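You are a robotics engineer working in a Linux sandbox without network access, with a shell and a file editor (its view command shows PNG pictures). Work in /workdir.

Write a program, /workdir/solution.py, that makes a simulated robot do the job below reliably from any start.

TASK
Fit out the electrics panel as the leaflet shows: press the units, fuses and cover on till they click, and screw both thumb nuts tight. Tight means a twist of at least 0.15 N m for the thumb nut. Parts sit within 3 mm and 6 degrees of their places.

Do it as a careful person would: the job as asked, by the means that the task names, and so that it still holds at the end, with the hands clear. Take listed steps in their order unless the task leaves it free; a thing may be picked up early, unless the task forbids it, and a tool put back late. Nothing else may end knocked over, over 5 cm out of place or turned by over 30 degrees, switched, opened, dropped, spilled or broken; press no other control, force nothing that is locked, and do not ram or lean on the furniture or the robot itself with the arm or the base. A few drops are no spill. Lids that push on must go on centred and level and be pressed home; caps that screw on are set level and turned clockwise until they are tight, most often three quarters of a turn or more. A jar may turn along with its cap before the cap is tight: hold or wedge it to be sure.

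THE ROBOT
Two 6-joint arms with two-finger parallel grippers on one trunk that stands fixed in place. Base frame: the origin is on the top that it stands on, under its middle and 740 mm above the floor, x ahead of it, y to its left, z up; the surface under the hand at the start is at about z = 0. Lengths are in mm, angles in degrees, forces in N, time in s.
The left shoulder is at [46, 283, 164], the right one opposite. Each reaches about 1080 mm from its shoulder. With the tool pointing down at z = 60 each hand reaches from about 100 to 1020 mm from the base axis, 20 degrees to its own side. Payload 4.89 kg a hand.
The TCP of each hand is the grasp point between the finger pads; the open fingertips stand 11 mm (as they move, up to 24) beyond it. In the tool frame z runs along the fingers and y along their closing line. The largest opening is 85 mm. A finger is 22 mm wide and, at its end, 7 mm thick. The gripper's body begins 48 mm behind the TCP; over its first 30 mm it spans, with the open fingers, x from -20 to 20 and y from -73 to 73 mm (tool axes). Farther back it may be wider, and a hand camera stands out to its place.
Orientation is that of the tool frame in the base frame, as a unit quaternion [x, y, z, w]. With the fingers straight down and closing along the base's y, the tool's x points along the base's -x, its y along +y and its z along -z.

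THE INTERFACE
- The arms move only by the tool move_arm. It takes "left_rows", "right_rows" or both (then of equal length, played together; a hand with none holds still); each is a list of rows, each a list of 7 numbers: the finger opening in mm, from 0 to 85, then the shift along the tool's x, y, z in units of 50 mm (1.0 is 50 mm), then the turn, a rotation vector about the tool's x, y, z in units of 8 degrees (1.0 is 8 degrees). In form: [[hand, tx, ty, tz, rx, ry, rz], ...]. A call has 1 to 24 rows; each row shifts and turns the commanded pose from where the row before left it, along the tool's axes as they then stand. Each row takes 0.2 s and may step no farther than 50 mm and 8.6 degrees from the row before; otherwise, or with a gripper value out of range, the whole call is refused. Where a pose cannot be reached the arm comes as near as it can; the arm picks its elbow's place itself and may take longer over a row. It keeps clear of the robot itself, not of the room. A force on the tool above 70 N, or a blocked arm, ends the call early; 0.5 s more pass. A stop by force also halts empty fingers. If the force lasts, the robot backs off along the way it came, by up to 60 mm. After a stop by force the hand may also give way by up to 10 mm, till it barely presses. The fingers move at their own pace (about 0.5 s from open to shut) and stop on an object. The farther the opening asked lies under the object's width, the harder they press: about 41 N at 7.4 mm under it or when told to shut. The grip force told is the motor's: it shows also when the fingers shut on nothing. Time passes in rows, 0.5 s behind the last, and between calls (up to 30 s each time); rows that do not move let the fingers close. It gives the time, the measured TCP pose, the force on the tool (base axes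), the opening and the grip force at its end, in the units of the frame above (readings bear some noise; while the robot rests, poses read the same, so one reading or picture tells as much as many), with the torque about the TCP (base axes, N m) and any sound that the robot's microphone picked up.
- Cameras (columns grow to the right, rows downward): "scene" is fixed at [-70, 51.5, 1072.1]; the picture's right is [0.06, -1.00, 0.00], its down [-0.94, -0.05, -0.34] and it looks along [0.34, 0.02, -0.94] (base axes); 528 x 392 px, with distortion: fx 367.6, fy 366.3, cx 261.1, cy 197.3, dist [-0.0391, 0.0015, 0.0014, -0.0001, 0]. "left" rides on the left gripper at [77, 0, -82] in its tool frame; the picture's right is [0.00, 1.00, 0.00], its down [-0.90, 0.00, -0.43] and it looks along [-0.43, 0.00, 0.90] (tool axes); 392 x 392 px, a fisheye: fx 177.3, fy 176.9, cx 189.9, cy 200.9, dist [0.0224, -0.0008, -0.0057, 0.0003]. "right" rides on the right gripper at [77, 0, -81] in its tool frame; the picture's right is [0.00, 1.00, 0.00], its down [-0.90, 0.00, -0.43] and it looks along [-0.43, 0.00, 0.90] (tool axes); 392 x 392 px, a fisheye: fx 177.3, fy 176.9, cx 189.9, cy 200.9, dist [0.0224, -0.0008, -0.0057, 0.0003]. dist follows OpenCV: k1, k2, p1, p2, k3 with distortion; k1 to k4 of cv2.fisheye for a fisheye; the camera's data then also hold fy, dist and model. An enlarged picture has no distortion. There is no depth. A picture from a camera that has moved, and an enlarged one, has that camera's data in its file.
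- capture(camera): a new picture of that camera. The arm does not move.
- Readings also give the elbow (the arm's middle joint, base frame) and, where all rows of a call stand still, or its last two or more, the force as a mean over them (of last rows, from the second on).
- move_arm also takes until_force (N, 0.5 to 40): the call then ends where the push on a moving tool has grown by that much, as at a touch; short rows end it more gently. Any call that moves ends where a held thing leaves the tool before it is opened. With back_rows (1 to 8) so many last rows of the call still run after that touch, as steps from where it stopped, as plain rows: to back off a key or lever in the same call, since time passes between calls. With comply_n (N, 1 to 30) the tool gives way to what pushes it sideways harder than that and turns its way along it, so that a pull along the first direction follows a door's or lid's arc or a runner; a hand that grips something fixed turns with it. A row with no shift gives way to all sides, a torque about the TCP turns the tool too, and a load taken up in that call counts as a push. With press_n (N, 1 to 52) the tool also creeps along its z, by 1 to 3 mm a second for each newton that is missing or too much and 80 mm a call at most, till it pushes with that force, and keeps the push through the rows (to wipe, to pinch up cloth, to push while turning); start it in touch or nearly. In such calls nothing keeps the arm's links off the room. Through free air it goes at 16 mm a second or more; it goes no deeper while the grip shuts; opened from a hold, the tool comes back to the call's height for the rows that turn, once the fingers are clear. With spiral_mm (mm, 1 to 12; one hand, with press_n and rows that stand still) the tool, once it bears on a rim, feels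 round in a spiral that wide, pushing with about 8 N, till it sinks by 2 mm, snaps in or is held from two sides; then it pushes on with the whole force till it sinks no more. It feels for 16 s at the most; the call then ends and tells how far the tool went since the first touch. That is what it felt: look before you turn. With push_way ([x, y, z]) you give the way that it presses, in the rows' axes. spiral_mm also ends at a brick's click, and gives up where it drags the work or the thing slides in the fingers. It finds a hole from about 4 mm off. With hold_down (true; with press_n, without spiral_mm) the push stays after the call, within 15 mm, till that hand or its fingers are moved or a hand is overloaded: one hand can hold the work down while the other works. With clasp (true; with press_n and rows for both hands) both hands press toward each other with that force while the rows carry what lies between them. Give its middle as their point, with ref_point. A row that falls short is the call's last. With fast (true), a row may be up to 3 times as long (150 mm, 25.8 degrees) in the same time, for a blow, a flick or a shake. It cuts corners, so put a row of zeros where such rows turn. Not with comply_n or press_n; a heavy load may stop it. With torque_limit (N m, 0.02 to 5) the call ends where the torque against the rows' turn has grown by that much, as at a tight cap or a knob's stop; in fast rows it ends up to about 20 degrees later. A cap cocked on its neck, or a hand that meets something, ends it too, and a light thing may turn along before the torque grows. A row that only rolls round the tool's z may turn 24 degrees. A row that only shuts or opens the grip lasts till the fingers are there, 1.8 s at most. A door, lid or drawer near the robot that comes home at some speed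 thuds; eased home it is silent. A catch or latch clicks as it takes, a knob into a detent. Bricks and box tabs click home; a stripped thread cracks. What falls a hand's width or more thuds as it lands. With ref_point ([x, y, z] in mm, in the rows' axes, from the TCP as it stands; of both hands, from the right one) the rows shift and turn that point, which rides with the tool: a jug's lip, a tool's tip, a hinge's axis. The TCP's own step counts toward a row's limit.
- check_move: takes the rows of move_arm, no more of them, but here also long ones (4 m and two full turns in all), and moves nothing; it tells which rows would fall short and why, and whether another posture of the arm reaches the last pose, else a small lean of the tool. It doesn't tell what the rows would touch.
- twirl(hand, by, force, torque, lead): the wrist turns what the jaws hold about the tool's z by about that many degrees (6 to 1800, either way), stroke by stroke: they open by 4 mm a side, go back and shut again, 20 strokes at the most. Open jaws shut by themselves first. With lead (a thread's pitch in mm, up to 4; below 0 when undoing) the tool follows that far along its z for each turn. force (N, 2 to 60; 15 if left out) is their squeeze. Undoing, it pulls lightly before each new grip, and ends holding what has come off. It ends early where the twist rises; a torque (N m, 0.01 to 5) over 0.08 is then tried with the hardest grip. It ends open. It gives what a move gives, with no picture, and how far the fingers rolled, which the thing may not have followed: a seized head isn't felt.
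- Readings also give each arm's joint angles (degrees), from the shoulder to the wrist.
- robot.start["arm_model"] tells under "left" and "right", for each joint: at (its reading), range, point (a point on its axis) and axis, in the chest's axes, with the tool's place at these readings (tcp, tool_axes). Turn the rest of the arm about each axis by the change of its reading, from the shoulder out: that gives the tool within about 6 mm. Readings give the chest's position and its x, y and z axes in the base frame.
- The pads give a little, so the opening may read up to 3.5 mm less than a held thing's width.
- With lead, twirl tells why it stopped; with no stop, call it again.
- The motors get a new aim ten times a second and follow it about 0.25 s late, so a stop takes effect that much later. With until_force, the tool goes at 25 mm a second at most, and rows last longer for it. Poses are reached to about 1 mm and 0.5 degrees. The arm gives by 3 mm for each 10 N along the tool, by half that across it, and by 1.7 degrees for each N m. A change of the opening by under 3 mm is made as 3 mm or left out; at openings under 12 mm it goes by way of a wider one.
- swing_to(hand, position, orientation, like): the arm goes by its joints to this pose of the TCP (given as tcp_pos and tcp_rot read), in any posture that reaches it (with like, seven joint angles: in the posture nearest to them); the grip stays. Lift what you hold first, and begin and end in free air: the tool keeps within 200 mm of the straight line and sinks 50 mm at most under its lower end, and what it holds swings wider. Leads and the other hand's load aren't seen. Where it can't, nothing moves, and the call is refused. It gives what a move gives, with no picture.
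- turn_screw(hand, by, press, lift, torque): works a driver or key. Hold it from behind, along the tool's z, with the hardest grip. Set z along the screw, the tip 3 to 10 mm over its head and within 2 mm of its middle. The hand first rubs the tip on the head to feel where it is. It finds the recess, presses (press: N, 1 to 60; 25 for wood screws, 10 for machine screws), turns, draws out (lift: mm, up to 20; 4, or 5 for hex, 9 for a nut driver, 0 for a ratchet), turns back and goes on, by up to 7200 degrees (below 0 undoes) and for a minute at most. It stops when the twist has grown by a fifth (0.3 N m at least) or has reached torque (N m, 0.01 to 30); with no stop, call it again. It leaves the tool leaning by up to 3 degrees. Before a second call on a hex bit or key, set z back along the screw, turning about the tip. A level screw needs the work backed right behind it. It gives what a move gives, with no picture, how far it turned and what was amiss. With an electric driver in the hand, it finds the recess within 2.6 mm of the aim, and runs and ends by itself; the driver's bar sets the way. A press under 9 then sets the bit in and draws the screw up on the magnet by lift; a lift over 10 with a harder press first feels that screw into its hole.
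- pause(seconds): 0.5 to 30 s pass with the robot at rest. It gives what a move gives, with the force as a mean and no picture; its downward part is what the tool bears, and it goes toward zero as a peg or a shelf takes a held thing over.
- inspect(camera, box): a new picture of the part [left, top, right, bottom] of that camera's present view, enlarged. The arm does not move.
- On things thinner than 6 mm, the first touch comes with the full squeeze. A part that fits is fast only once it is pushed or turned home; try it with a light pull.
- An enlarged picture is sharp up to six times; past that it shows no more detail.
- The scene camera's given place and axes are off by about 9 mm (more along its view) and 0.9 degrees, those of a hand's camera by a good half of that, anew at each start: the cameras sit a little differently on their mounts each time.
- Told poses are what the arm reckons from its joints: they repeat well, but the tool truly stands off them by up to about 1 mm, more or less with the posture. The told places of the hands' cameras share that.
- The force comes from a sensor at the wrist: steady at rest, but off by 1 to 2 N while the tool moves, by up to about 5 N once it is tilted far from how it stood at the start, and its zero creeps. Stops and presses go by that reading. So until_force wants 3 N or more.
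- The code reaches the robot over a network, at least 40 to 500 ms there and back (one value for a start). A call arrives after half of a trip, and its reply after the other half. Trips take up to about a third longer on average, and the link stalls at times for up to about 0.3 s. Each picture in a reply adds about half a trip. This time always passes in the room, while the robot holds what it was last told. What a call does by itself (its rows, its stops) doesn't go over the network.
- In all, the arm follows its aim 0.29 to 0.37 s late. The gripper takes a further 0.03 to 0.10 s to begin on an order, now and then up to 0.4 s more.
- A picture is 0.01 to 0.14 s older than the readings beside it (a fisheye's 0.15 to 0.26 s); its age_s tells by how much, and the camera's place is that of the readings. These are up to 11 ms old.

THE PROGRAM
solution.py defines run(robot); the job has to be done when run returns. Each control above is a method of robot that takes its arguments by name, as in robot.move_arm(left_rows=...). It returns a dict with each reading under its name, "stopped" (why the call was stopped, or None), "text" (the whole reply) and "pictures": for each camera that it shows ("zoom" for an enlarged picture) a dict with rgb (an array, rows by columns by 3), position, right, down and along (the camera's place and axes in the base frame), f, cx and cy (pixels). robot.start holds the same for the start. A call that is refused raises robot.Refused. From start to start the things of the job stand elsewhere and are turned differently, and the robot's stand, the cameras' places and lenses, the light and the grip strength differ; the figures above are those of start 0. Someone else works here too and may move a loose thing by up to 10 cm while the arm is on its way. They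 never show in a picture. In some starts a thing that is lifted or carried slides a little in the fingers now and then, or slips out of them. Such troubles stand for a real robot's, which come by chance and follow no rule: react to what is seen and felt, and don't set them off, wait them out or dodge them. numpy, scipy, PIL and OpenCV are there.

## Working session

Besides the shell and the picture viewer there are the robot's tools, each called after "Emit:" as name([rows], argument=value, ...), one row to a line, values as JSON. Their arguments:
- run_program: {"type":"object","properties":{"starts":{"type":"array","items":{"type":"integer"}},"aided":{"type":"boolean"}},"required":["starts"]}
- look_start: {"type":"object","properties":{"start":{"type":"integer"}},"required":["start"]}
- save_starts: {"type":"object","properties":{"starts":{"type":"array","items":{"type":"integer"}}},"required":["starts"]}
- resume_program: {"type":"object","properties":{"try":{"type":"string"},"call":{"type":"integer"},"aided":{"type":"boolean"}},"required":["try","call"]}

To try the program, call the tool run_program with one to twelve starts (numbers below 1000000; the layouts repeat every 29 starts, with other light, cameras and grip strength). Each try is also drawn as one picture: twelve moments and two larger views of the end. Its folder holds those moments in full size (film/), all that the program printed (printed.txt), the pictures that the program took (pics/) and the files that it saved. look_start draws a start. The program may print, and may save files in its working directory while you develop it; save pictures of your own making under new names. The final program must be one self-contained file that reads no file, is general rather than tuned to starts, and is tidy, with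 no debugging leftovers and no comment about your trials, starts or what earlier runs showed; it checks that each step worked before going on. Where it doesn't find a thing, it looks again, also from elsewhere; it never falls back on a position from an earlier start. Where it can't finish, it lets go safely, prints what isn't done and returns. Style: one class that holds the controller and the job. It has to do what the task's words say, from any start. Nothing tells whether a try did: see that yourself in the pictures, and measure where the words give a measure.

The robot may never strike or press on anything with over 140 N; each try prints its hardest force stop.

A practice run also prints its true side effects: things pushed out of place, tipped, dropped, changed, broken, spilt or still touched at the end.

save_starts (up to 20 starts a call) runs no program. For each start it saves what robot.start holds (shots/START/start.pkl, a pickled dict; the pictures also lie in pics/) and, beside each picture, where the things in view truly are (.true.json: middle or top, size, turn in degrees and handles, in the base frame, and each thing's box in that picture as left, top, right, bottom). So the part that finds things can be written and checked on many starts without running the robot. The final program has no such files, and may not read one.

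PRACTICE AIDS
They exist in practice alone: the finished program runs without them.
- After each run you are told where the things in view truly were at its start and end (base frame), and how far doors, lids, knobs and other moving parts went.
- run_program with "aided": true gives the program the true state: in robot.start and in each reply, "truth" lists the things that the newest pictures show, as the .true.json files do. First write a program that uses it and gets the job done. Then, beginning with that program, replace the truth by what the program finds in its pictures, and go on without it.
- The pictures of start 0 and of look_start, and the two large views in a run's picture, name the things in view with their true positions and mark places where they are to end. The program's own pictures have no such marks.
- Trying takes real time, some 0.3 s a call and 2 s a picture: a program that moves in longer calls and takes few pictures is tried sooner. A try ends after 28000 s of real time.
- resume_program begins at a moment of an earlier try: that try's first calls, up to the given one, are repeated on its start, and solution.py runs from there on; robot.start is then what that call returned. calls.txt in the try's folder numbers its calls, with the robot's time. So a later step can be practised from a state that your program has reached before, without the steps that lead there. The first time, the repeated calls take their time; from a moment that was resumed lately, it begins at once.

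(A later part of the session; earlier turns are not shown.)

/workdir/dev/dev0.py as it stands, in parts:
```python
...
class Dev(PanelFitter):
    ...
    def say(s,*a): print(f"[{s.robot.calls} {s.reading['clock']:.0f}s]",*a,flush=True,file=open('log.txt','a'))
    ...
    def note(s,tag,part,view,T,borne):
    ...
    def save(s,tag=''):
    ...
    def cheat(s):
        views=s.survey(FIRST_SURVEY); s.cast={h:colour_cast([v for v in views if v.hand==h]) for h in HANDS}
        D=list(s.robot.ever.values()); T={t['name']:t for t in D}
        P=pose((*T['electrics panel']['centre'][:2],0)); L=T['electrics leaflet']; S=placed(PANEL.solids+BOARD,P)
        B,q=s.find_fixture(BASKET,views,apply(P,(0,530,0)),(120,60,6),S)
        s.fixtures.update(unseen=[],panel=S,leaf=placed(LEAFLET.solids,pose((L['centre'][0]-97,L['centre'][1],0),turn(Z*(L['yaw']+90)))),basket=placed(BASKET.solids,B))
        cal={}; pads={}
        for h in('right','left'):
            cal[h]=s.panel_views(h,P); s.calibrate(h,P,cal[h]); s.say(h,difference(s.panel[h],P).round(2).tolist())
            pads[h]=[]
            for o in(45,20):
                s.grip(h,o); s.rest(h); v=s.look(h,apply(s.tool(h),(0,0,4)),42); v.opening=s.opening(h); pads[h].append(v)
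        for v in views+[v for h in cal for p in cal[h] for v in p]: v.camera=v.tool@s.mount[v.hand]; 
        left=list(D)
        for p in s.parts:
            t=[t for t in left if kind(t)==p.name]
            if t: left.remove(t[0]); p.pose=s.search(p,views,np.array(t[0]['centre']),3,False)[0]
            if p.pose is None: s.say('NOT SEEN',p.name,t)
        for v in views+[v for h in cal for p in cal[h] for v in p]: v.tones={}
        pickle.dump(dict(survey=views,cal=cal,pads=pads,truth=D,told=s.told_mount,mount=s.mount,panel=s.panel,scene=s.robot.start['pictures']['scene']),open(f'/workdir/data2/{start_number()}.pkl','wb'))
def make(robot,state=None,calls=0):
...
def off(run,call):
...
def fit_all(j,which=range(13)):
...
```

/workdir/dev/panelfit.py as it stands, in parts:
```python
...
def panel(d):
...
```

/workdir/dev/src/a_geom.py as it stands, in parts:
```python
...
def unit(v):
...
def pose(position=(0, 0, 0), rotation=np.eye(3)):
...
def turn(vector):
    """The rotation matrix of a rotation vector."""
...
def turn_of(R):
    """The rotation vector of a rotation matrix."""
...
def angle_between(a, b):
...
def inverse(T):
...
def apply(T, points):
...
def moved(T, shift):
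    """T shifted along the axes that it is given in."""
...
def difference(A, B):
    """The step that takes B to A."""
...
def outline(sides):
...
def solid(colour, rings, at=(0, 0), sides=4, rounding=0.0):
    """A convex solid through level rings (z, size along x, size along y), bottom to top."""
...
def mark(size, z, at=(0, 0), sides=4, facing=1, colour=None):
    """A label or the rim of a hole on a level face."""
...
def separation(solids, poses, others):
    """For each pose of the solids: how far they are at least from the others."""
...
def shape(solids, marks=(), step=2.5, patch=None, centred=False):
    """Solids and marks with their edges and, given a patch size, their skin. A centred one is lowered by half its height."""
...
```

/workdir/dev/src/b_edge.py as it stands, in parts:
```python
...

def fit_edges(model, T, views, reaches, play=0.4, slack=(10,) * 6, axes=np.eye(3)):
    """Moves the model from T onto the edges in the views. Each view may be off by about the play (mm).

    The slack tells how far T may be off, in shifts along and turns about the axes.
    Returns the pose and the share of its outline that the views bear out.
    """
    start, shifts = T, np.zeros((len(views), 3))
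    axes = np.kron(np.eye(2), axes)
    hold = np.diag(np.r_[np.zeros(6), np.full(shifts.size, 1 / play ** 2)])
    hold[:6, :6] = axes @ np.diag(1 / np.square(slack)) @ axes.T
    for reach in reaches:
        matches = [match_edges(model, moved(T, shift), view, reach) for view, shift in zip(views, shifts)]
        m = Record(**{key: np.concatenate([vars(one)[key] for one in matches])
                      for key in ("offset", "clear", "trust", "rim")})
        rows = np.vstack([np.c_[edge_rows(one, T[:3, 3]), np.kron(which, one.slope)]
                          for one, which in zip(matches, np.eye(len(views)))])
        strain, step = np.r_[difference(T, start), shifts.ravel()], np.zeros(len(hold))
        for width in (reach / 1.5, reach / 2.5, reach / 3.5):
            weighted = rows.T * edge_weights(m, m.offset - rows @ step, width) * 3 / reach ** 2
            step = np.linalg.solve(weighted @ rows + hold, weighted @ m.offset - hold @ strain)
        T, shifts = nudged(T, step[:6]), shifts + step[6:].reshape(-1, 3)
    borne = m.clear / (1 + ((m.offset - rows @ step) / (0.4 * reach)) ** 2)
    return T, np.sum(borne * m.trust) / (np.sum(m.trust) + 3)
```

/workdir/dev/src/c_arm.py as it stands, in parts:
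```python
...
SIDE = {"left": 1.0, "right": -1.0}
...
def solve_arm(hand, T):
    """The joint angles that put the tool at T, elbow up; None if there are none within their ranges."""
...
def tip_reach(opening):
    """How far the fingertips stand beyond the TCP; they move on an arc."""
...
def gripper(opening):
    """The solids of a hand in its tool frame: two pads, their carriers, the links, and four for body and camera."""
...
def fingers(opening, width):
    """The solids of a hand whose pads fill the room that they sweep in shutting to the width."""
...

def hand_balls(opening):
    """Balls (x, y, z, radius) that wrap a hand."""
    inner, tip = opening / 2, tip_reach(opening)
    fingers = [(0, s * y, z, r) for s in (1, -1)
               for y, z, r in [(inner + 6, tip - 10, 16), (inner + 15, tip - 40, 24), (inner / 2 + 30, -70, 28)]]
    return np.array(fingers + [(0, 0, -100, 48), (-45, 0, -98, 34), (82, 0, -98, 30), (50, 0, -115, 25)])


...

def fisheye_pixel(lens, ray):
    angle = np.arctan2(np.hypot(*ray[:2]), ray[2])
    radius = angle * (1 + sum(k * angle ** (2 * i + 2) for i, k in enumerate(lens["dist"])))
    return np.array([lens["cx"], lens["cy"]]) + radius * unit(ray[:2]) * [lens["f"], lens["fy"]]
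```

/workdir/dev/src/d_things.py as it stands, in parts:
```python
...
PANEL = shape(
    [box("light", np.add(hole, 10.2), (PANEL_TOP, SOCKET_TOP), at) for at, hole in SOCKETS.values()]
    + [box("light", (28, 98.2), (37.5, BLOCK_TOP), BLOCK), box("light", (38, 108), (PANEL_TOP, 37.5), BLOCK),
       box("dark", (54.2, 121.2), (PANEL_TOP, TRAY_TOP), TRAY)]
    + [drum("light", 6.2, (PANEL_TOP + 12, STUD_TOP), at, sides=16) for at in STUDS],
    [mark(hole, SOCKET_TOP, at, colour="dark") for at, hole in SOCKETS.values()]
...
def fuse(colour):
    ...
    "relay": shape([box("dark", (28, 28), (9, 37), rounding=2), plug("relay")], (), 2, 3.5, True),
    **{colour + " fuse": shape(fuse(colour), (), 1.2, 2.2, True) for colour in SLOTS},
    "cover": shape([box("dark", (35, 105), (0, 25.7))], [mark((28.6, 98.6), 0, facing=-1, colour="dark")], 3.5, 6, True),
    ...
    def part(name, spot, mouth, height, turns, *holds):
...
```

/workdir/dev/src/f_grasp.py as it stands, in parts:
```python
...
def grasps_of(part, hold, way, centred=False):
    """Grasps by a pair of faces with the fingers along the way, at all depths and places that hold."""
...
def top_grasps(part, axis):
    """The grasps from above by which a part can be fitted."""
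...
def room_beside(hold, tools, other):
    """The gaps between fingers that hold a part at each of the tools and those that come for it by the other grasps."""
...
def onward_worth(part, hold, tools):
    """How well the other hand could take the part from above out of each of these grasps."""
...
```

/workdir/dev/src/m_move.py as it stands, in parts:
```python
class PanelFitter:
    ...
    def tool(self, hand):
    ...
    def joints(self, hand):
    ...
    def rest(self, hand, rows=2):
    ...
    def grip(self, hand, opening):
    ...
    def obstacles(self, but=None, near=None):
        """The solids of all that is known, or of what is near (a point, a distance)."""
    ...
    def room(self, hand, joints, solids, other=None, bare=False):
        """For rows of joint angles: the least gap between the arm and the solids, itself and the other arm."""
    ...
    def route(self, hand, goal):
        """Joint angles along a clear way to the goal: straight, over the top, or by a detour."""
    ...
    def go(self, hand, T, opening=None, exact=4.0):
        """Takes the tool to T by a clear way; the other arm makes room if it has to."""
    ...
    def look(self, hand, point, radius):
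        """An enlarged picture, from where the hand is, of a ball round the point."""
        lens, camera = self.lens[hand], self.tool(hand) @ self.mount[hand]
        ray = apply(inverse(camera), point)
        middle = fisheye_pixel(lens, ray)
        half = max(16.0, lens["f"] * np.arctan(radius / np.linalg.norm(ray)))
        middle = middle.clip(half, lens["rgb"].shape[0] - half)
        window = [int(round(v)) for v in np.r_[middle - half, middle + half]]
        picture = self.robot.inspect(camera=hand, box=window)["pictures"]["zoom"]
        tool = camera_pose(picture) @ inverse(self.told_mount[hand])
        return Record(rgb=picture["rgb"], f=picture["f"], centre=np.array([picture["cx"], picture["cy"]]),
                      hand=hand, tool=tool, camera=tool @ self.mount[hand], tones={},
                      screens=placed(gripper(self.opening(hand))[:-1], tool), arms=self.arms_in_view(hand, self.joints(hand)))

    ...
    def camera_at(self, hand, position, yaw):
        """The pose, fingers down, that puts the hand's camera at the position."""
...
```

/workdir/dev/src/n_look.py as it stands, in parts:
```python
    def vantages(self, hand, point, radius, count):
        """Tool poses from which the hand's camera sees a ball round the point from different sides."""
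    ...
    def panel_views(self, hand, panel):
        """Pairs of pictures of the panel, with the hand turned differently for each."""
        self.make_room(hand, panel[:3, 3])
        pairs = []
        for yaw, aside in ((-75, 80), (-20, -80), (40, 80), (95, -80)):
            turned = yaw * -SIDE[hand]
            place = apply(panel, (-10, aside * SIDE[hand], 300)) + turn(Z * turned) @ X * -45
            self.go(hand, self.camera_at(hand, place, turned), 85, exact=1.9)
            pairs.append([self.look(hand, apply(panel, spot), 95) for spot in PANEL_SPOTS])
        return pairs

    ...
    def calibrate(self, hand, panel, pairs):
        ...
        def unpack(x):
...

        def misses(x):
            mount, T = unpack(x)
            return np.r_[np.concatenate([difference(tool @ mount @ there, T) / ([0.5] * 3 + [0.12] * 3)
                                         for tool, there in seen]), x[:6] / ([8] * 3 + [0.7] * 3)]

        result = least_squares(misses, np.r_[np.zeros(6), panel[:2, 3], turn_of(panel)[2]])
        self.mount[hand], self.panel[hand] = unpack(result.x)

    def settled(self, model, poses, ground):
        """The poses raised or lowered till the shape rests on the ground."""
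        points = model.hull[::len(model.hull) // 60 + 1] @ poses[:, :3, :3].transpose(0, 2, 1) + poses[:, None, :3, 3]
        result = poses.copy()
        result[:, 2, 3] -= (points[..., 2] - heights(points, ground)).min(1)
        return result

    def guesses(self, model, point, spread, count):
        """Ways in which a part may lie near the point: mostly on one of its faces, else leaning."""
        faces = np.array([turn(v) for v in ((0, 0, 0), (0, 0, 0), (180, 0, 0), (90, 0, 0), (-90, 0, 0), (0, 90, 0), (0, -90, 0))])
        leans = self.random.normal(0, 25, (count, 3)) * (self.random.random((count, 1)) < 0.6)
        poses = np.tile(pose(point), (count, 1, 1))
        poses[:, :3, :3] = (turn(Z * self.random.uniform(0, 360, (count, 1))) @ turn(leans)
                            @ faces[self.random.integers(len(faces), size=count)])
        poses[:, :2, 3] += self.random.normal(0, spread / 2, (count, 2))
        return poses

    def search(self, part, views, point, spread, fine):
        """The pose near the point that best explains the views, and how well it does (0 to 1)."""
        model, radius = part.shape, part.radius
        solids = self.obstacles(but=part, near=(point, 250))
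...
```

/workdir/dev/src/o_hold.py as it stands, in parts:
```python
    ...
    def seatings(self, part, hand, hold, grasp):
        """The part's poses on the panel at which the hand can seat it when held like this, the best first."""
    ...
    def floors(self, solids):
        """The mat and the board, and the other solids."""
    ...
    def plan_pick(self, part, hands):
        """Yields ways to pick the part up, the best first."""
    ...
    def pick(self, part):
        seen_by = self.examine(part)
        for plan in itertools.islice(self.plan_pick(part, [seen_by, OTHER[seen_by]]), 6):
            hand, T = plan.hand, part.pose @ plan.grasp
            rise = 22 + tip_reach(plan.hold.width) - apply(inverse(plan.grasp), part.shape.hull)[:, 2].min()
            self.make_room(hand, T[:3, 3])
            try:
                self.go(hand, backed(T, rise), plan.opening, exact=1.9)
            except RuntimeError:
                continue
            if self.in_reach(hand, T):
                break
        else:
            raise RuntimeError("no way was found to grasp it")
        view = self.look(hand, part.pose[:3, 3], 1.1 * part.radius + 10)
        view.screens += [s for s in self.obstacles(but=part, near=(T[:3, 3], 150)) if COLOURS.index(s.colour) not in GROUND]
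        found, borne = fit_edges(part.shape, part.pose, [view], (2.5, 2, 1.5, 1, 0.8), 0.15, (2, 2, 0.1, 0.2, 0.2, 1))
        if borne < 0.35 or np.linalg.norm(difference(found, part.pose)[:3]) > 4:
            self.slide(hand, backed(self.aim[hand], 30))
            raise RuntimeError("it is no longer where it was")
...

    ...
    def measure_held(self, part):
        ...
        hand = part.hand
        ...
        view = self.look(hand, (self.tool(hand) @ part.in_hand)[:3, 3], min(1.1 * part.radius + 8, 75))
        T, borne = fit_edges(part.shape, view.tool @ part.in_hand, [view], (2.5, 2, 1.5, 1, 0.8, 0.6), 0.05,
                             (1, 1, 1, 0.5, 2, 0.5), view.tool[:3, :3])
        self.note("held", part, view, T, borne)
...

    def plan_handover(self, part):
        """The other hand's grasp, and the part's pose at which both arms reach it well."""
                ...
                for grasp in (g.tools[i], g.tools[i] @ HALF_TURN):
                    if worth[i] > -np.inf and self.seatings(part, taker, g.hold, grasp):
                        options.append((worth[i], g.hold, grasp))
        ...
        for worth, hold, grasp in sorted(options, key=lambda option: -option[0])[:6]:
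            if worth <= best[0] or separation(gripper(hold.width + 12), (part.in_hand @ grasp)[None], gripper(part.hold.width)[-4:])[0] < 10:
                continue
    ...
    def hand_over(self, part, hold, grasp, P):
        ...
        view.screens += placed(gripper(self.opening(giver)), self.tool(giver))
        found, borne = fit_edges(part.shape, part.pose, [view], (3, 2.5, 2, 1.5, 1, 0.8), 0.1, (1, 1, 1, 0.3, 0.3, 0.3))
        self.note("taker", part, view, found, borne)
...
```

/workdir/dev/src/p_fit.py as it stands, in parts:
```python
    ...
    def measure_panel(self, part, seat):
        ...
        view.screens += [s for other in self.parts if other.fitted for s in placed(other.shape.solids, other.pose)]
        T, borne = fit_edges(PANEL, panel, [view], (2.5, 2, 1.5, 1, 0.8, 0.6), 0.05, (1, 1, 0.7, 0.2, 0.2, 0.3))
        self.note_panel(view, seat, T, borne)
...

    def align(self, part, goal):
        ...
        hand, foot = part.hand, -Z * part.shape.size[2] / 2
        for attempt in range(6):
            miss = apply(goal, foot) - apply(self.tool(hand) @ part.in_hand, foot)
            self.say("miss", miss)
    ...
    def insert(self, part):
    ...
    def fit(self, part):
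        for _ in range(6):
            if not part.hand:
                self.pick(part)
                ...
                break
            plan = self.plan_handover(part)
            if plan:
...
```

View /workdir/dev/a.png

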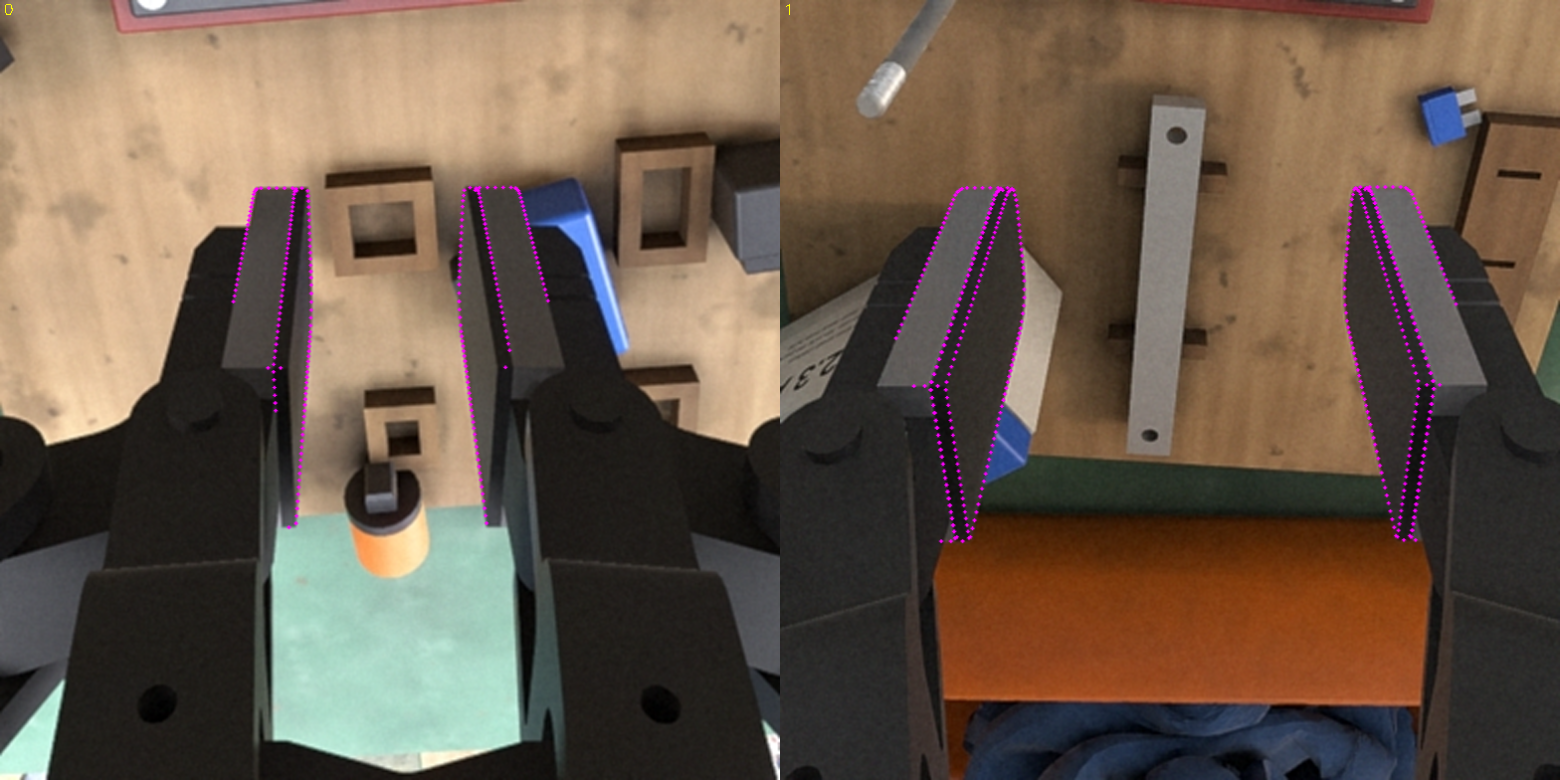

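```bash
cd /workdir/dev; python - <<'E'
s=open('src/c_arm.py').read()
s=s.replace('''def hand_balls(''','''def pad_shape(opening):
    """The two pads as they look: a light plate under dark rubber, rounded at the tip."""
    inner, tip = opening / 2 + 0.1, tip_reach(opening)
    return shape([solid(colour, [(tip - back, width, b - a) for back, width in ((37.5, 22), (4.7, 22), (1.4, 19.2), (0, 12.6))],
                        (0, s * (inner + (a + b) / 2)))
                  for s in (1, -1) for colour, a, b in (("dark", 0, 1.45), ("light", 1.45, 6.6))], step=1)


def hand_balls(''')
s=s.replace('''def fisheye_pixel(lens, ray):
    angle = np.arctan2(np.hypot(*ray[:2]), ray[2])
    radius = angle * (1 + sum(k * angle ** (2 * i + 2) for i, k in enumerate(lens["dist"])))
    return np.array([lens["cx"], lens["cy"]]) + radius * unit(ray[:2]) * [lens["f"], lens["fy"]]
''','''def fisheye_window(lens, ray, radius):
    """The part of a fisheye's picture that shows a ball at the end of the ray, kept to what can be enlarged."""
    angle, half = np.arctan2(np.hypot(*ray[:2]), ray[2]), max(0.09, np.arctan(radius / np.linalg.norm(ray)))
    middle = unit(ray[:2]) * angle * (1 + sum(k * angle ** (2 * i + 2) for i, k in enumerate(lens["dist"])))
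    for _ in range(60):
        corner = np.abs(middle) + half
        if corner.max() > 1.03 or np.tan(min(np.hypot(*corner), 1.5)) * unit(corner).max() > 2.05:
            middle = middle * 0.97
    corners = (middle + [[-half], [half]]) * lens["f"] + [lens["cx"], lens["cy"]]
    return corners.clip(0, len(lens["rgb"])).round().astype(int).ravel().tolist()
''')
open('src/c_arm.py','w').write(s)
s=open('src/m_move.py').read()
a=s.index("        lens, camera = self.lens[hand]"); b=s.index("        picture = self.robot.inspect")
s=s[:a]+"        window = fisheye_window(self.lens[hand], apply(inverse(self.tool(hand) @ self.mount[hand]), point), radius)\n"+s[b:]
open('src/m_move.py','w').write(s)
s=open('src/n_look.py').read()
s=s.replace('''        for yaw, aside in ((-75, 80), (-20, -80), (40, 80), (95, -80)):
            turned = yaw * -SIDE[hand]
            place = apply(panel, (-10, aside * SIDE[hand], 300)) + turn(Z * turned) @ X * -45
            self.go(hand, self.camera_at(hand, place, turned), 85, exact=1.9)
''','''        for yaw, ahead, aside in ((-75, -25, 120), (-15, -70, -50), (25, -70, 40), (95, -5, -120)):
            place = apply(panel, (ahead, -aside * SIDE[hand], 300))
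            self.go(hand, self.camera_at(hand, place, -yaw * SIDE[hand]), 85, exact=1.9)
''')
a=s.index("        def misses(x):"); b=s.index("    def settled(")
s=s[:a]+'''        def misses(x):
            mount, T = unpack(x)
            return np.concatenate([difference(tool @ mount @ there, T) / ([0.6] * 3 + [0.12] * 3) for tool, there in seen]
                                  + [x[:6] / ([8] * 3 + [0.7] * 3)] + [(apply(mount @ there, tips) - tips).ravel() / 0.15 for there in pads])

        pads, tips = [], np.array([[0, 30, 10], [0, -30, 10]])
        x = least_squares(misses, np.r_[np.zeros(6), panel[:2, 3], turn_of(panel)[2]]).x
        self.mount[hand] = unpack(x)[0]
        for opening in (66, 50):
            self.grip(hand, opening)
            self.rest(hand)
            view = self.look(hand, self.tool(hand)[:3, 3], 48)
            view.screens = []
            T, borne = self.refit(pad_shape(self.opening(hand)), view.tool, view, 1.2, (2, 2, 2, 0.3, 0.3, 0.3))
            self.say("pads", hand, round(borne, 2), difference(inverse(view.tool) @ T, np.eye(4)))
            if borne > 0.5:
                pads.append(inverse(view.camera) @ T)
        self.mount[hand], self.panel[hand] = unpack(least_squares(misses, x).x)

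    def refit(self, model, T, view, reach, slack):
        """Fits a shape that is nearly at T to one view. The slack is along the axes of the tool that took it."""
        shifts = np.vstack([np.zeros(2), outline(6) * 1.4 * reach]) @ view.camera[:3, :2].T
        fits = [fit_edges(model, moved(T, shift), [view], reach * np.array([1.3, 1, 0.8, 0.6]), 0.05, slack, view.tool[:3, :3])
                for shift in shifts]
        best, _ = max(fits, key=lambda fit: fit[1] - 0.004 * np.sum((difference(fit[0], T) / slack) ** 2))
        return fit_edges(model, T, [view], reach * np.array([0.7, 0.6, 0.5]), 0.05, slack, view.tool[:3, :3], best)

'''+s[b:]
open('src/n_look.py','w').write(s)
s=open('src/b_edge.py').read()
s=s.replace('''axes=np.eye(3)):
    """Moves the model from T onto the edges in the views. Each view may be off by about the play (mm).
''','''axes=np.eye(3), guess=None):
    """Moves the model from T, or from a better guess, onto the edges in the views. Each view may be off by about the play (mm).
''').replace('''    start, shifts = T, np.zeros((len(views), 3))
''','''    start, T, shifts = T, T if guess is None else guess, np.zeros((len(views), 3))
''')
open('src/b_edge.py','w').write(s)
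s=open('src/n_look.py').read()
s=s.replace('''        fits = [fit_edges(model, moved(T, shift), [view], reach * np.array([1.3, 1, 0.8, 0.6]), 0.05, slack, view.tool[:3, :3])
                for shift in shifts]
        best, _ = max(fits, key=lambda fit: fit[1] - 0.004 * np.sum((difference(fit[0], T) / slack) ** 2))
        return fit_edges(model, T, [view], reach * np.array([0.7, 0.6, 0.5]), 0.05, slack, view.tool[:3, :3], best)
''','''        fits = [fit_edges(model, T, [view], reach * np.array([1.4, 1, 0.8, 0.6, 0.5]), 0.05, slack, view.tool[:3, :3], moved(T, shift))
                for shift in shifts]
        return max(fits, key=lambda fit: fit[1] - 0.004 * np.sum((difference(fit[0], T)[:3] / max(slack[:3])) ** 2))
''')
open('src/n_look.py','w').write(s)
s=open('src/o_hold.py').read()
s=s.replace("fit_edges(part.shape, part.pose, [view], (2.5, 2, 1.5, 1, 0.8), 0.15, (2, 2, 0.1, 0.2, 0.2, 1))","self.refit(part.shape, part.pose, view, 1.4, (2, 2, 0.1, 0.2, 0.2, 1))\n        self.note('pre', part, view, found, borne)")
s=s.replace("""fit_edges(part.shape, view.tool @ part.in_hand, [view], (2.5, 2, 1.5, 1, 0.8, 0.6), 0.05,
                             (1, 1, 1, 0.5, 2, 0.5), view.tool[:3, :3])""","self.refit(part.shape, view.tool @ part.in_hand, view, 1.2, (1, 0.5, 1, 0.5, 2, 0.5))")
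s=s.replace("fit_edges(part.shape, part.pose, [view], (3, 2.5, 2, 1.5, 1, 0.8), 0.1, (1, 1, 1, 0.3, 0.3, 0.3))","self.refit(part.shape, part.pose, view, 1.5, (1, 1, 1, 0.3, 0.3, 0.3))")
s=s.replace("def plan_handover(self, part):","def plan_handover(self, part, least):").replace("if worth[i] > -np.inf and self.seatings","if worth[i] > least and self.seatings").replace("if worth <= best[0] or","if worth <= max(best[0], least - 1.5) or")
open('src/o_hold.py','w').write(s)
s=open('src/p_fit.py').read()
s=s.replace("fit_edges(PANEL, panel, [view], (2.5, 2, 1.5, 1, 0.8, 0.6), 0.05, (1, 1, 0.7, 0.2, 0.2, 0.3))","fit_edges(PANEL, panel, [view], (2.5, 2, 1.5, 1, 0.8, 0.6), 0.05, (1, 1, 0.7, 0.2, 0.2, 0.3))")
s=s.replace("for _ in range(6):\n            if not part.hand","for attempt in range(6):\n            if not part.hand").replace("self.plan_handover(part)","self.plan_handover(part, -1.7 - 0.4 * attempt)")
open('src/p_fit.py','w').write(s)
s=open('src/d_things.py').read()
s=s.replace('''shape(fuse(colour), (), 1.2, 2.2, True)''','''shape(fuse(colour), [mark((1.6, 1.6), 19.3, (x, 0), colour="light") for x in (5.5, -5.5)], 1.2, 2.2, True)''')
open('src/d_things.py','w').write(s)
s=open('dev0.py').read()
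a=s.index("            pads[h]=[]"); b=s.index("        for v in views+[v for h in cal")
s=s[:a]+s[b:]
open('dev0.py','w').write(s)
E
python - <<'E'
from dev0 import *
j=off('019',269); p=j.parts[4]
p.pose=moved(j.aim['right']@p.in_hand,-57*Z); p.hand=None; j.held['right']=None
t=time.time()
for o in itertools.islice(j.plan_pick(p,['right','left']),6):
    T=p.pose@o.grasp
    print(f'{time.time()-t:.1f}',o.hand,round(o.worth,2),o.hold.width,o.opening,round(o.above,1),o.grasp[:3,3],angle_between(T[:3,2],-Z).round(),onward_worth(p,o.hold,o.grasp[None]))
hold=p.holds[1]
g=grasps_of(p,hold,Y); i=np.argmin(np.linalg.norm(g.tools[:,:3,3]-[0,-23.5,-8.3],axis=1)); T=p.pose@g.tools[i]
B=j.fixtures['basket'][0]; print([separation([s],T[None],[B])[0].round(1) for s in fingers(25,19)], separation(gripper(19),T[None],j.floors(j.obstacles())[0]))
E
```

```text
0.4 right -5.64 19 33.0 0.7 [  0.  -24.4  -2.4] 12.0 [-2.2]
0.4 right -5.64 19 33.0 0.7 [  0.  -24.4  -2.4] 12.0 [-2.2]
0.4 right -5.83 19 28.0 0.5 [  0.  -22.2  11.4] 3.0 [-inf]
0.4 right -5.83 19 28.0 0.5 [  0.  -22.2  11.4] 3.0 [-inf]
0.4 right -5.84 19 33.0 0.6 [  0.  -22.2  13.3] 3.0 [-inf]
0.4 right -5.84 19 33.0 0.6 [  0.  -22.2  13.3] 3.0 [-inf]
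[np.float32(39.9), np.float32(22.2), np.float32(47.5), np.float32(19.8), np.float32(37.4), np.float32(20.0), np.float32(28.1), np.float32(47.6), np.float32(50.1), np.float32(52.6), np.float32(2.7), np.float32(4.7), np.float32(7.9), np.float32(-2.1), np.float32(-10.6), np.float32(6.5), np.float32(14.2), np.float32(49.7), np.float32(31.0), np.float32(43.3)] [0.5]
```

```bash
cat > /workdir/solution.py <<'E'
import sys; sys.path.insert(0,'/workdir/dev')
from dev0 import *
def run(robot):
    j=make(robot); j.cheat(); j.save('cal')
    fit_all(j,range(4,13))
E
cat > /workdir/dev/lg.sh <<'E'
cat /workdir/runs/$1*/log.txt | grep -v "${2:-miss\|saved}" | grep -v '^ *[~^]*$\|^  File\|^    \|Traceback' | sed 's/the force on the tool changed by as much as was asked/TOUCH/; s/the \(left\|right\) tool went since the first touch/went/; s/it sank and bears again, or is held from two sides/SANK/; s/  */ /g; s/\[ /[/g' | cut -c1-${3:-190}
E
```

```text
(no output)
```

Emit:
run_program(starts=[1], aided=true)

```text
start 1: the program ran to its end; ended at 965 s after 382 calls; force stops 0; side effects: none; picture: runs/021_start1/film.png
truly, at the start (base frame, mm): bike battery middle [476.0, 347.0, 58.0], turned -16.0 degrees; battery clamp bar middle [348.0, 317.0, 26.0], turned -90.0 degrees; thumb nut middle [174.0, 57.0, 7.0], turned 81.0 degrees; thumb nut middle [234.0, 170.0, 19.0], turned -23.0 degrees; red blade fuse middle [276.0, 411.0, 15.0], turned 130.0 degrees; blue blade fuse middle [174.0, 229.0, 3.0], turned -9.0 degrees; yellow blade fuse middle [226.0, 130.0, 15.0], turned -115.0 degrees; green blade fuse middle [136.0, 317.0, 3.0], turned 159.0 degrees; fuse cover middle [203.0, -144.0, 25.0], turned -9.0 degrees; ignition unit middle [398.0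, -176.0, 38.0], turned -81.0 degrees; finned regulator middle [494.0, -256.0, 25.0], turned 171.0 degrees; starter relay middle [332.0, -212.0, 26.0], turned 151.0 degrees; flasher can middle [328.0, -307.0, 27.0], turned 39.0 degrees; electrics leaflet middle [627.0, 58.0, 133.0], turned -91.0 degrees; electrics panel middle [363.0, 55.0, 76.0], turned -90.0 degrees; electrics board middle [343.0, 55.0, 11.0], turned -90.0 degrees
truly, at the end (base frame, mm): bike battery middle [476.0, 347.0, 58.0], turned -16.0 degrees; battery clamp bar middle [413.0, 110.0, 58.0], turned -90.0 degrees; thumb nut middle [413.0, 181.0, 132.0], turned -15.0 degrees; thumb nut middle [413.0, 39.0, 132.0], turned -146.0 degrees; red blade fuse middle [315.0, 163.0, 49.0], turned -90.0 degrees; blue blade fuse middle [166.0, 188.0, 3.0], turned -99.0 degrees; yellow blade fuse middle [315.0, 115.0, 49.0], turned -90.0 degrees; green blade fuse middle [136.0, 317.0, 3.0], turned 159.0 degrees; fuse cover middle [315.0, 127.0, 51.0], turned -90.0 degrees; ignition unit middle [398.0, -176.0, 38.0], turned -81.0 degrees; finned regulator middle [494.0, -256.0, 25.0], turned 171.0 degrees; starter relay middle [332.0, -212.0, 26.0], turned 151.0 degrees; flasher can middle [327.0, -305.0, 27.0], turned 123.0 degrees; electrics panel middle [363.0, 55.0, 76.0], turned -90.0 degrees; electrics board middle [343.0, 55.0, 11.0], turned -90.0 degrees; electrics leaflet middle [627.0, 58.0, 133.0], turned -91.0 degrees
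FAILED blue fuse it is no longer where it was
FAILED green fuse there is no clear way for the right hand
FAILED battery it was not made out from close by
```

```bash
cd /workdir/dev; sh lg.sh 021 miss
```

```text
[43 49s] pads right 0.74 [-0.1 -1.2 0.4 0. 0.1 0. ]
[46 51s] pads right 0.79 [-0.2 -1.2 0.4 -0. 0.1 -0. ]
[46 51s] right [-0.38, -0.89, 0.0, 0.0, 0.0, 0.0]
[63 79s] pads left 0.76 [-0.1 -0.4 1. 0.1 -0. 0. ]
[66 82s] pads left 0.82 [-0.1 -0.4 0.9 0.1 -0. 0. ]
[66 82s] left [0.45, -0.51, 0.0, 0.0, 0.0, 0.06]
[66 82s] saved cal
[66 82s] ----- red fuse
[77 109s] pre red fuse right b0.82 [-0.2 0.6 -0. ] [-0. 0. -0.] err [0.6 0.2 0.3] tilt 87.5/87 v1
[80 114s] close_on off [-0.1 0.9 -1.9 0. -0.1 0. ] F [0.9 0.7 1.5] M [-0.08, 0.16, 0.03] op 27.9 []
[85 119s] held red fuse right b0.75 [0.5 -0. 0.4] [-0.1 -0.4 0.1] err [0.5 -0. 0.3] tilt 87.0/87 v2
[85 119s] saved picked
[90 129s] saved put
[99 142s] pre red fuse right b0.82 [0.2 0.4 0. ] [0. -0. -0.1] err [-1.3 -0.4 -0. ] tilt 86.8/87 v3
[102 146s] close_on off [-0.4 0.2 -1.4 0.1 -0. -0.3] F [0. 0.3 1.5] M [-0.05, -0.01, 0.01] op 32.8 ['TOUCH']
[108 152s] held red fuse right b0.73 [-1.3 -0.1 -0.7] [0.1 0.2 -0.1] err [-0.5 -0.9 0.5] tilt 87.1/87 v4
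[108 152s] saved picked
[112 165s] held red fuse right b0.71 [-0.1 0.1 0. ] [0. 1.5 -0.1] err [-0.2 -1.5 0.8] tilt 49.3/48 v5
[114 169s] taker red fuse left b0.82 [-0.1 -0.2 0.2] [-0. 0. 0.] err [0.1 -0.4 0.8] tilt 49.2/48 v6
[117 174s] close_on off [-0.8 -1.9 0. 0.3 -0.1 -0. ] F [0.9 0.9 -1.5] M [-0.24, 0.09, -0.02] op 18.5 []
[122 178s] held red fuse left b0.57 [-0.3 0.3 -0.1] [-0. 0.3 0.1] err [0.6 -0. -0.2] tilt 49.4/48 v7
[122 178s] saved handed
[129 191s] held red fuse left b0.62 [-0.1 -0. 0. ] [0. 0. 0.1] err [0.9 -0.2 0.2] tilt 0.3/3 v8
[130 191s] panel b0.79 [0.1 0.3 0.8] [0. -0. 0.] v9
[134 196s] felt off [0.2 -0.1 6.1 -0.3 0.2 0.1] F [0.1 -0.6 1. ] M [-0.06, -0.01, -0.01] op 6.3 ['TOUCH']
[135 202s] pressed off [0.7 0.4 -5.9 0.2 0.1 0.2] F [-1. -0.3 11.9] M [0.02, -0.01, 0.0] op 6.1 ['went: [0.8, 0.4, -10.9]', 'heard: snap', 'SANK']
[135 202s] saved in
[137 203s] held red fuse left b0.30 [-0.9 -0.3 -0.6] [0. 0.3 -0. ] err [2.2 -0. -4.6] tilt 0.3/0 v10
[139 205s] saved fitted
[139 205s] ----- blue fuse
[151 232s] pre blue fuse right b0.79 [0.3 1.4 0. ] [-0. 0. 0.1] err [0.8 -1.3 0.2] tilt 87.4/87 v11
[154 237s] close_on off [0.6 -0.4 -1.9 -0.1 -0.2 0.2] F [0. 0.1 1. ] M [-0.01, 0.01, 0.01] op 32.8 ['TOUCH']
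[160 242s] held blue fuse right b0.71 [-1.4 0. -0.7] [0.1 0.2 -0.2] err [0.2 -1.6 -0.2] tilt 87.4/87 v12
[160 242s] saved picked
[165 252s] saved put
[179 289s] pre blue fuse left b0.08 [0.4 -0. 0. ] [0. -0. -0.] err [-19.5 -55. 0.4] tilt 87.7/87 v13
RuntimeError: it is no longer where it was
[180 290s] saved failed
[180 290s] ----- yellow fuse
[190 308s] pre yellow fuse left b0.79 [-0. 0.8 -0. ] [-0. -0. 0.1] err [0.3 -0.1 0.5] tilt 87.3/87 v14
[193 313s] close_on off [0.5 -0.8 -1.5 -0.4 0.1 0. ] F [-0.4 -0.4 0.2] M [0.03, -0.05, 0.0] op 32.8 ['TOUCH']
[199 318s] held yellow fuse left b0.76 [-0.5 0.1 -0.5] [-0. -0.4 0.1] err [-0.2 -0. 0.5] tilt 86.8/87 v15
[199 318s] saved picked
[203 329s] held yellow fuse left b0.75 [-0.2 -0. 0.3] [-0.1 0.6 0.1] err [1.5 -0.3 0.3] tilt 53.7/53 v16
[206 334s] taker yellow fuse right b0.68 [-0.2 -0.1 -0.2] [0. 0. 0.] err [0.5 -0.2 -0.1] tilt 53.9/53 v17
[209 338s] close_on off [-0.3 2. -1.2 -0.2 -0.2 0.3] F [2.3 2.8 -2.1] M [0.02, 0.29, 0.32] op 18.5 []
[214 343s] held yellow fuse right b0.66 [0.2 -0.1 0.2] [-0. 0.7 -0. ] err [0.2 -0.5 -0.1] tilt 53.8/53 v18
[214 343s] saved handed
[221 362s] held yellow fuse right b0.61 [-0.1 0.1 -0.1] [0. 0. 0.] err [0.3 -1.7 0.4] tilt 0.3/1 v19
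[222 362s] panel b0.63 [1. -0.7 0.3] [0.1 0.1 -0. ] v20
[227 368s] felt off [-0.3 1. 6.4 0.1 -0. -0.1] F [-0.1 1. 1.7] M [0.05, 0.0, 0.0] op 6.3 ['TOUCH']
[228 374s] pressed off [-1. 1.8 -5.4 -0.4 -0. 0.3] F [-2.2 0.8 10.8] M [0.06, 0.03, 0.0] op 6.1 ['went: [-0.8, 1.2, -11.5]', 'heard: snap', 'SANK']
[228 374s] saved in
[230 376s] held yellow fuse right b0.20 [-0.5 0.2 -0.3] [-0. 0.3 0. ] err [-0.1 -1.8 -5.1] tilt 0.4/1 v21
[232 378s] saved fitted
[232 378s] ----- green fuse
RuntimeError: there is no clear way for the right hand
[237 384s] saved failed
[237 384s] ----- cover
[247 408s] pre cover left b0.64 [-0.6 1.4 -0. ] [-0. 0.1 -0.1] err [0.5 0.1 -0.4] tilt 0.4/0 v22
[251 414s] close_on off [-1. 0.3 -0.1 -0.2 0.2 -0.3] F [0.1 0.6 -0.3] M [-0.1, 0.01, 0.02] op 48.7 []
[256 419s] held cover left b0.75 [0. 0. -0.5] [-0.1 -0.7 -0.1] err [1.2 0.2 0.1] tilt 0.3/0 v23
[256 419s] saved picked
[260 425s] held cover left b0.64 [0.1 -0.1 0.2] [-0. 0. 0.1] err [1.2 0.1 0.6] tilt 0.2/1 v24
[261 425s] panel b0.79 [0.8 0.1 1.1] [0. -0. -0.] v25
[264 429s] felt off [0.2 0.2 7.9 0.3 0.2 -0.2] F [0.3 -0.4 0.2] M [0.02, 0.02, 0.0] op 34.9 ['TOUCH']
[265 433s] pressed off [-0.9 0.6 -0.6 -0.1 -0. -0.2] F [-1.4 0.5 8.8] M [-0.06, 0.0, 0.0] op 34.9 ['went: [-1.3, 0.7, -8.1]', 'heard: snap', 'SANK']
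[265 433s] saved in
[267 434s] held cover left b0.65 [-0.1 0. -0.4] [0. -0.1 0. ] err [1.2 -0.4 0.6] tilt 0.4/0 v26
[269 436s] saved fitted
[269 436s] ----- battery
RuntimeError: it was not made out from close by
[270 442s] saved failed
[270 442s] ----- clamp bar
[285 480s] pre clamp bar right b0.85 [0.6 0.8 0. ] [0. 0.2 0. ] err [-0.4 -1.3 1.1] tilt 0.3/0 v27
[288 484s] close_on off [0. 0.7 -0. -0. -0.1 0.2] F [0.3 0. 0.8] M [0.0, 0.03, -0.01] op 32.3 []
[293 489s] held clamp bar right b0.85 [0.3 -0.1 0.1] [0. -0.7 0.1] err [-0.5 -3. 0.8] tilt 0.6/0 v28
[293 489s] saved picked
[297 494s] held clamp bar right b0.77 [-0.5 0. -0.3] [0. 0.6 -0. ] err [-0.6 -1.8 1.2] tilt 0.5/0 v29
[298 494s] panel b0.87 [0.2 0.1 0.2] [0.1 0.3 0. ] v30
[305 506s] felt off [0.6 -0.2 -2.2 -0.1 -0.1 0.2] F [0.1 0.5 -0.1] M [-0.09, 0.05, -0.02] op 18.1 []
[306 527s] pressed off [0.1 -0.5 -64.4 0.1 -0.7 2.6] F [0.4 -0.5 5.8] M [0.0, -0.03, -0.7] op 18.9 ['went: [-0.5, -0.6, -2.1]']
[306 527s] saved in
[308 528s] held clamp bar right b0.31 [-0.5 -0. 0.2] [-0. -1.4 1.4] err [-0.4 -2.3 -1.1] tilt 1.6/0 v31
[310 531s] saved fitted
[310 531s] ----- thumb nut
[322 557s] pre thumb nut left b0.70 [0.3 0.6 -0. ] [0. -0. -0.] err [0.4 -0. 1.3] tilt 0.2/0 v32
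[325 562s] close_on off [0.7 0.7 -4.4 0.3 -0.4 -0. ] F [0. -0.2 -0.2] M [0.01, 0.01, -0.02] op 36.8 []
[330 567s] held thumb nut left b0.54 [0.1 -0. 0.3] [-0.1 0.1 0. ] err [0.8 -0.4 0.9] tilt 0.2/3 v33
[330 567s] saved picked
[334 574s] held thumb nut left b0.59 [-0.2 -0. 0.1] [-0.1 -0.5 0. ] err [1.2 -0.2 0.3] tilt 0.8/3 v34
[335 574s] panel b0.49 [0.8 0. 0.8] [-0.2 0.1 -0.1] v35
[338 578s] felt off [-0.8 0.3 12.9 0.1 -0.1 0.1] F [-0.4 -0.1 -0.8] M [-0.04, 0.08, -0.01] op 23.1 ['TOUCH']
[339 585s] pressed off [-1.2 0. 5.6 0.8 -0.4 0.1] F [-0.5 0.1 7. ] M [0.04, -0.07, -0.01] op 22.9 ['went: [-0.1, -0.2, -0.3]', 'SANK']
[339 585s] saved in
[340 644s] twirl off [-1. 1.3 1.4 -0.1 -0.7 -69.9] F [-0.1 -0.2 -0.6] M [0.05, -0.02, -0.01] op 34.9 ['fingers rolled: 970.0', 'strokes: 6']
[341 703s] twirl off [-1.4 1.1 -1.4 -0.5 -0.3 -69.6] F [0. 0.1 -0.1] M [0.01, 0.03, -0.01] op 34.9 ['fingers rolled: 900.0', 'strokes: 6']
[342 738s] twirl off [-0.6 1.1 -2.6 -0.2 0. 43.4] F [-0. -0.5 -0.6] M [0.06, -0.01, -0.02] op 34.4 ['fingers rolled: 286.0', 'strokes: 4', 'stopped: the twist at the wrist rose to the torque
[344 740s] saved fitted
[344 740s] ----- thumb nut
[356 776s] pre thumb nut right b0.69 [1.1 0.5 0. ] [0. -0. -0.] err [-0.8 -0.5 1.4] tilt 0.4/0 v36
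[359 781s] close_on off [-0. 0.1 -2. 0.3 0.2 0.1] F [0. -0.2 1.1] M [0.02, -0.02, -0.02] op 37.2 ['TOUCH']
[365 787s] held thumb nut right b0.66 [-0.7 -0. -0.2] [-0.1 -0. 0. ] err [-0.9 -0.5 1.1] tilt 0.2/1 v37
[365 787s] saved picked
[370 797s] held thumb nut right b0.70 [-0.1 -0. 0.2] [-0.1 -0.1 0. ] err [0.7 -0.4 0.8] tilt 0.4/1 v38
[371 797s] panel b0.64 [1.3 0.2 0.5] [-0.2 0.3 0. ] v39
[376 803s] felt off [-0.1 0.2 14.4 0. -0.3 -0. ] F [-0.5 -0.3 0.9] M [0.07, -0.03, -0.03] op 22.9 ['TOUCH']
[377 809s] pressed off [-1.2 0.6 6.2 -0.4 -0.6 -0.2] F [-1.9 1.2 6.9] M [-0.02, 0.09, -0.05] op 22.9 ['went: [-0.2, 0.2, -0.2]', 'SANK']
[377 809s] saved in
[378 868s] twirl off [-1.4 0. 3.2 -0.4 -0.4 -10.2] F [-0.1 0.2 0.2] M [-0.03, 0.0, -0.03] op 34.4 ['fingers rolled: 910.0', 'strokes: 6']
[379 928s] twirl off [-1.5 -0.2 0.8 -0.7 -0.5 -10.7] F [0.4 -0.1 0.1] M [0.02, 0.06, -0.04] op 34.4 ['fingers rolled: 900.0', 'strokes: 6']
[380 962s] twirl off [-1.4 0.3 -0.4 -0.1 0.1 48.8] F [0.3 0.1 0. ] M [0.03, 0.02, -0.03] op 34.9 ['fingers rolled: 311.0', 'strokes: 4', 'stopped: the twist at the wrist rose to the torque a
[382 965s] saved fitted
```

```bash
cd /workdir/dev; python - <<'E'
from dev0 import *
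j=off('021',160); p=j.parts[5]
held_by=inverse(p.in_hand); print(held_by.round(2))
g=top_grasps(p,p.hold.axis)[0]; gap=room_beside(p.hold,held_by[None],g)[0]
print(g.worth,gap,[len(j.seatings(p,'left',g.hold,T)) for T in g.tools])
j=off('021',237); p=j.parts[7]
print(j.joints('left'),j.joints('right'),p.pose[:3,3])
for T in j.vantages('right',p.pose[:3,3],p.radius,3):
    q=solve_arm('right',T); t=time.time(); print(T[:3,3],q,j.room('right',[j.joints('right'),q],j.obstacles(),j.joints('left')),j.route('right',q) is not None,time.time()-t)
E
sed -n 232,240p ../runs/021_start1/calls.txt; grep -B14 "no clear way" ../runs/021_start1/log.txt | grep -v '\^' | cut -c1-120
```

```text
[[ -0.   -1.   -0.    0.1]
 [ -0.   -0.    1.  -21.6]
 [ -1.    0.   -0.    4.9]
 [  0.    0.    0.    1. ]]
[-1.  -0.9 -0.8 -0.7 -0.6 -0.5 -0.5 -0.4 -0.3 -0.3 -0.3] [-1.6 -1.6 -1.6 -1.6 -1.6 -1.6 -1.6 -1.6 -1.6 -1.6 -1.6] [2, 2, 2, 2, 2, 2, 2, 2, 0, 0, 0]
[122.3 -14.6  49.8  35.   90.1  60.4] [  74.    34.6   79.6  114.    90.  -166.2] [135.7 316.    3.1]
[114.4 192.8  91.8] [  72.3   24.2   99.5  123.7   90.  -137.7] [12.1 24.3] True 0.12134957313537598
[143.1 259.3 110.7] [  71.7   31.2   85.3  116.5   90.  -168.3] [12.1 24.2] True 0.11688590049743652
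[111.8 250.8  91.8] [ 74.1  31.   88.7 119.7  90.  104.1] [12.1 24.7] True 0.5177035331726074
232 378.2 s move_arm
233 380.7 s move_arm
234 381.8 s move_arm
235 381.8 s inspect
236 383.9 s move_arm
237 384.0 s inspect
238 390.2 s move_arm
239 390.2 s inspect
240 393.3 s move_arm
[232 378s] ----- green fuse
[237 384s] FAILED Traceback (most recent call last):
  File "/workdir/dev/dev0.py", line 64, in fit_all
    try: j.fit(p); j.save('fitted')
  File "<sol>", line 1598, in fit
    self.pick(part)
  File "<sol>", line 1377, in pick
    seen_by = self.examine(part)
  File "<sol>", line 1280, in examine
    self.go(hand, T, 85, exact=1.9)
  File "<sol>", line 1026, in go
    raise RuntimeError(f"there is no clear way for the {hand} hand")
RuntimeError: there is no clear way for the right hand
```

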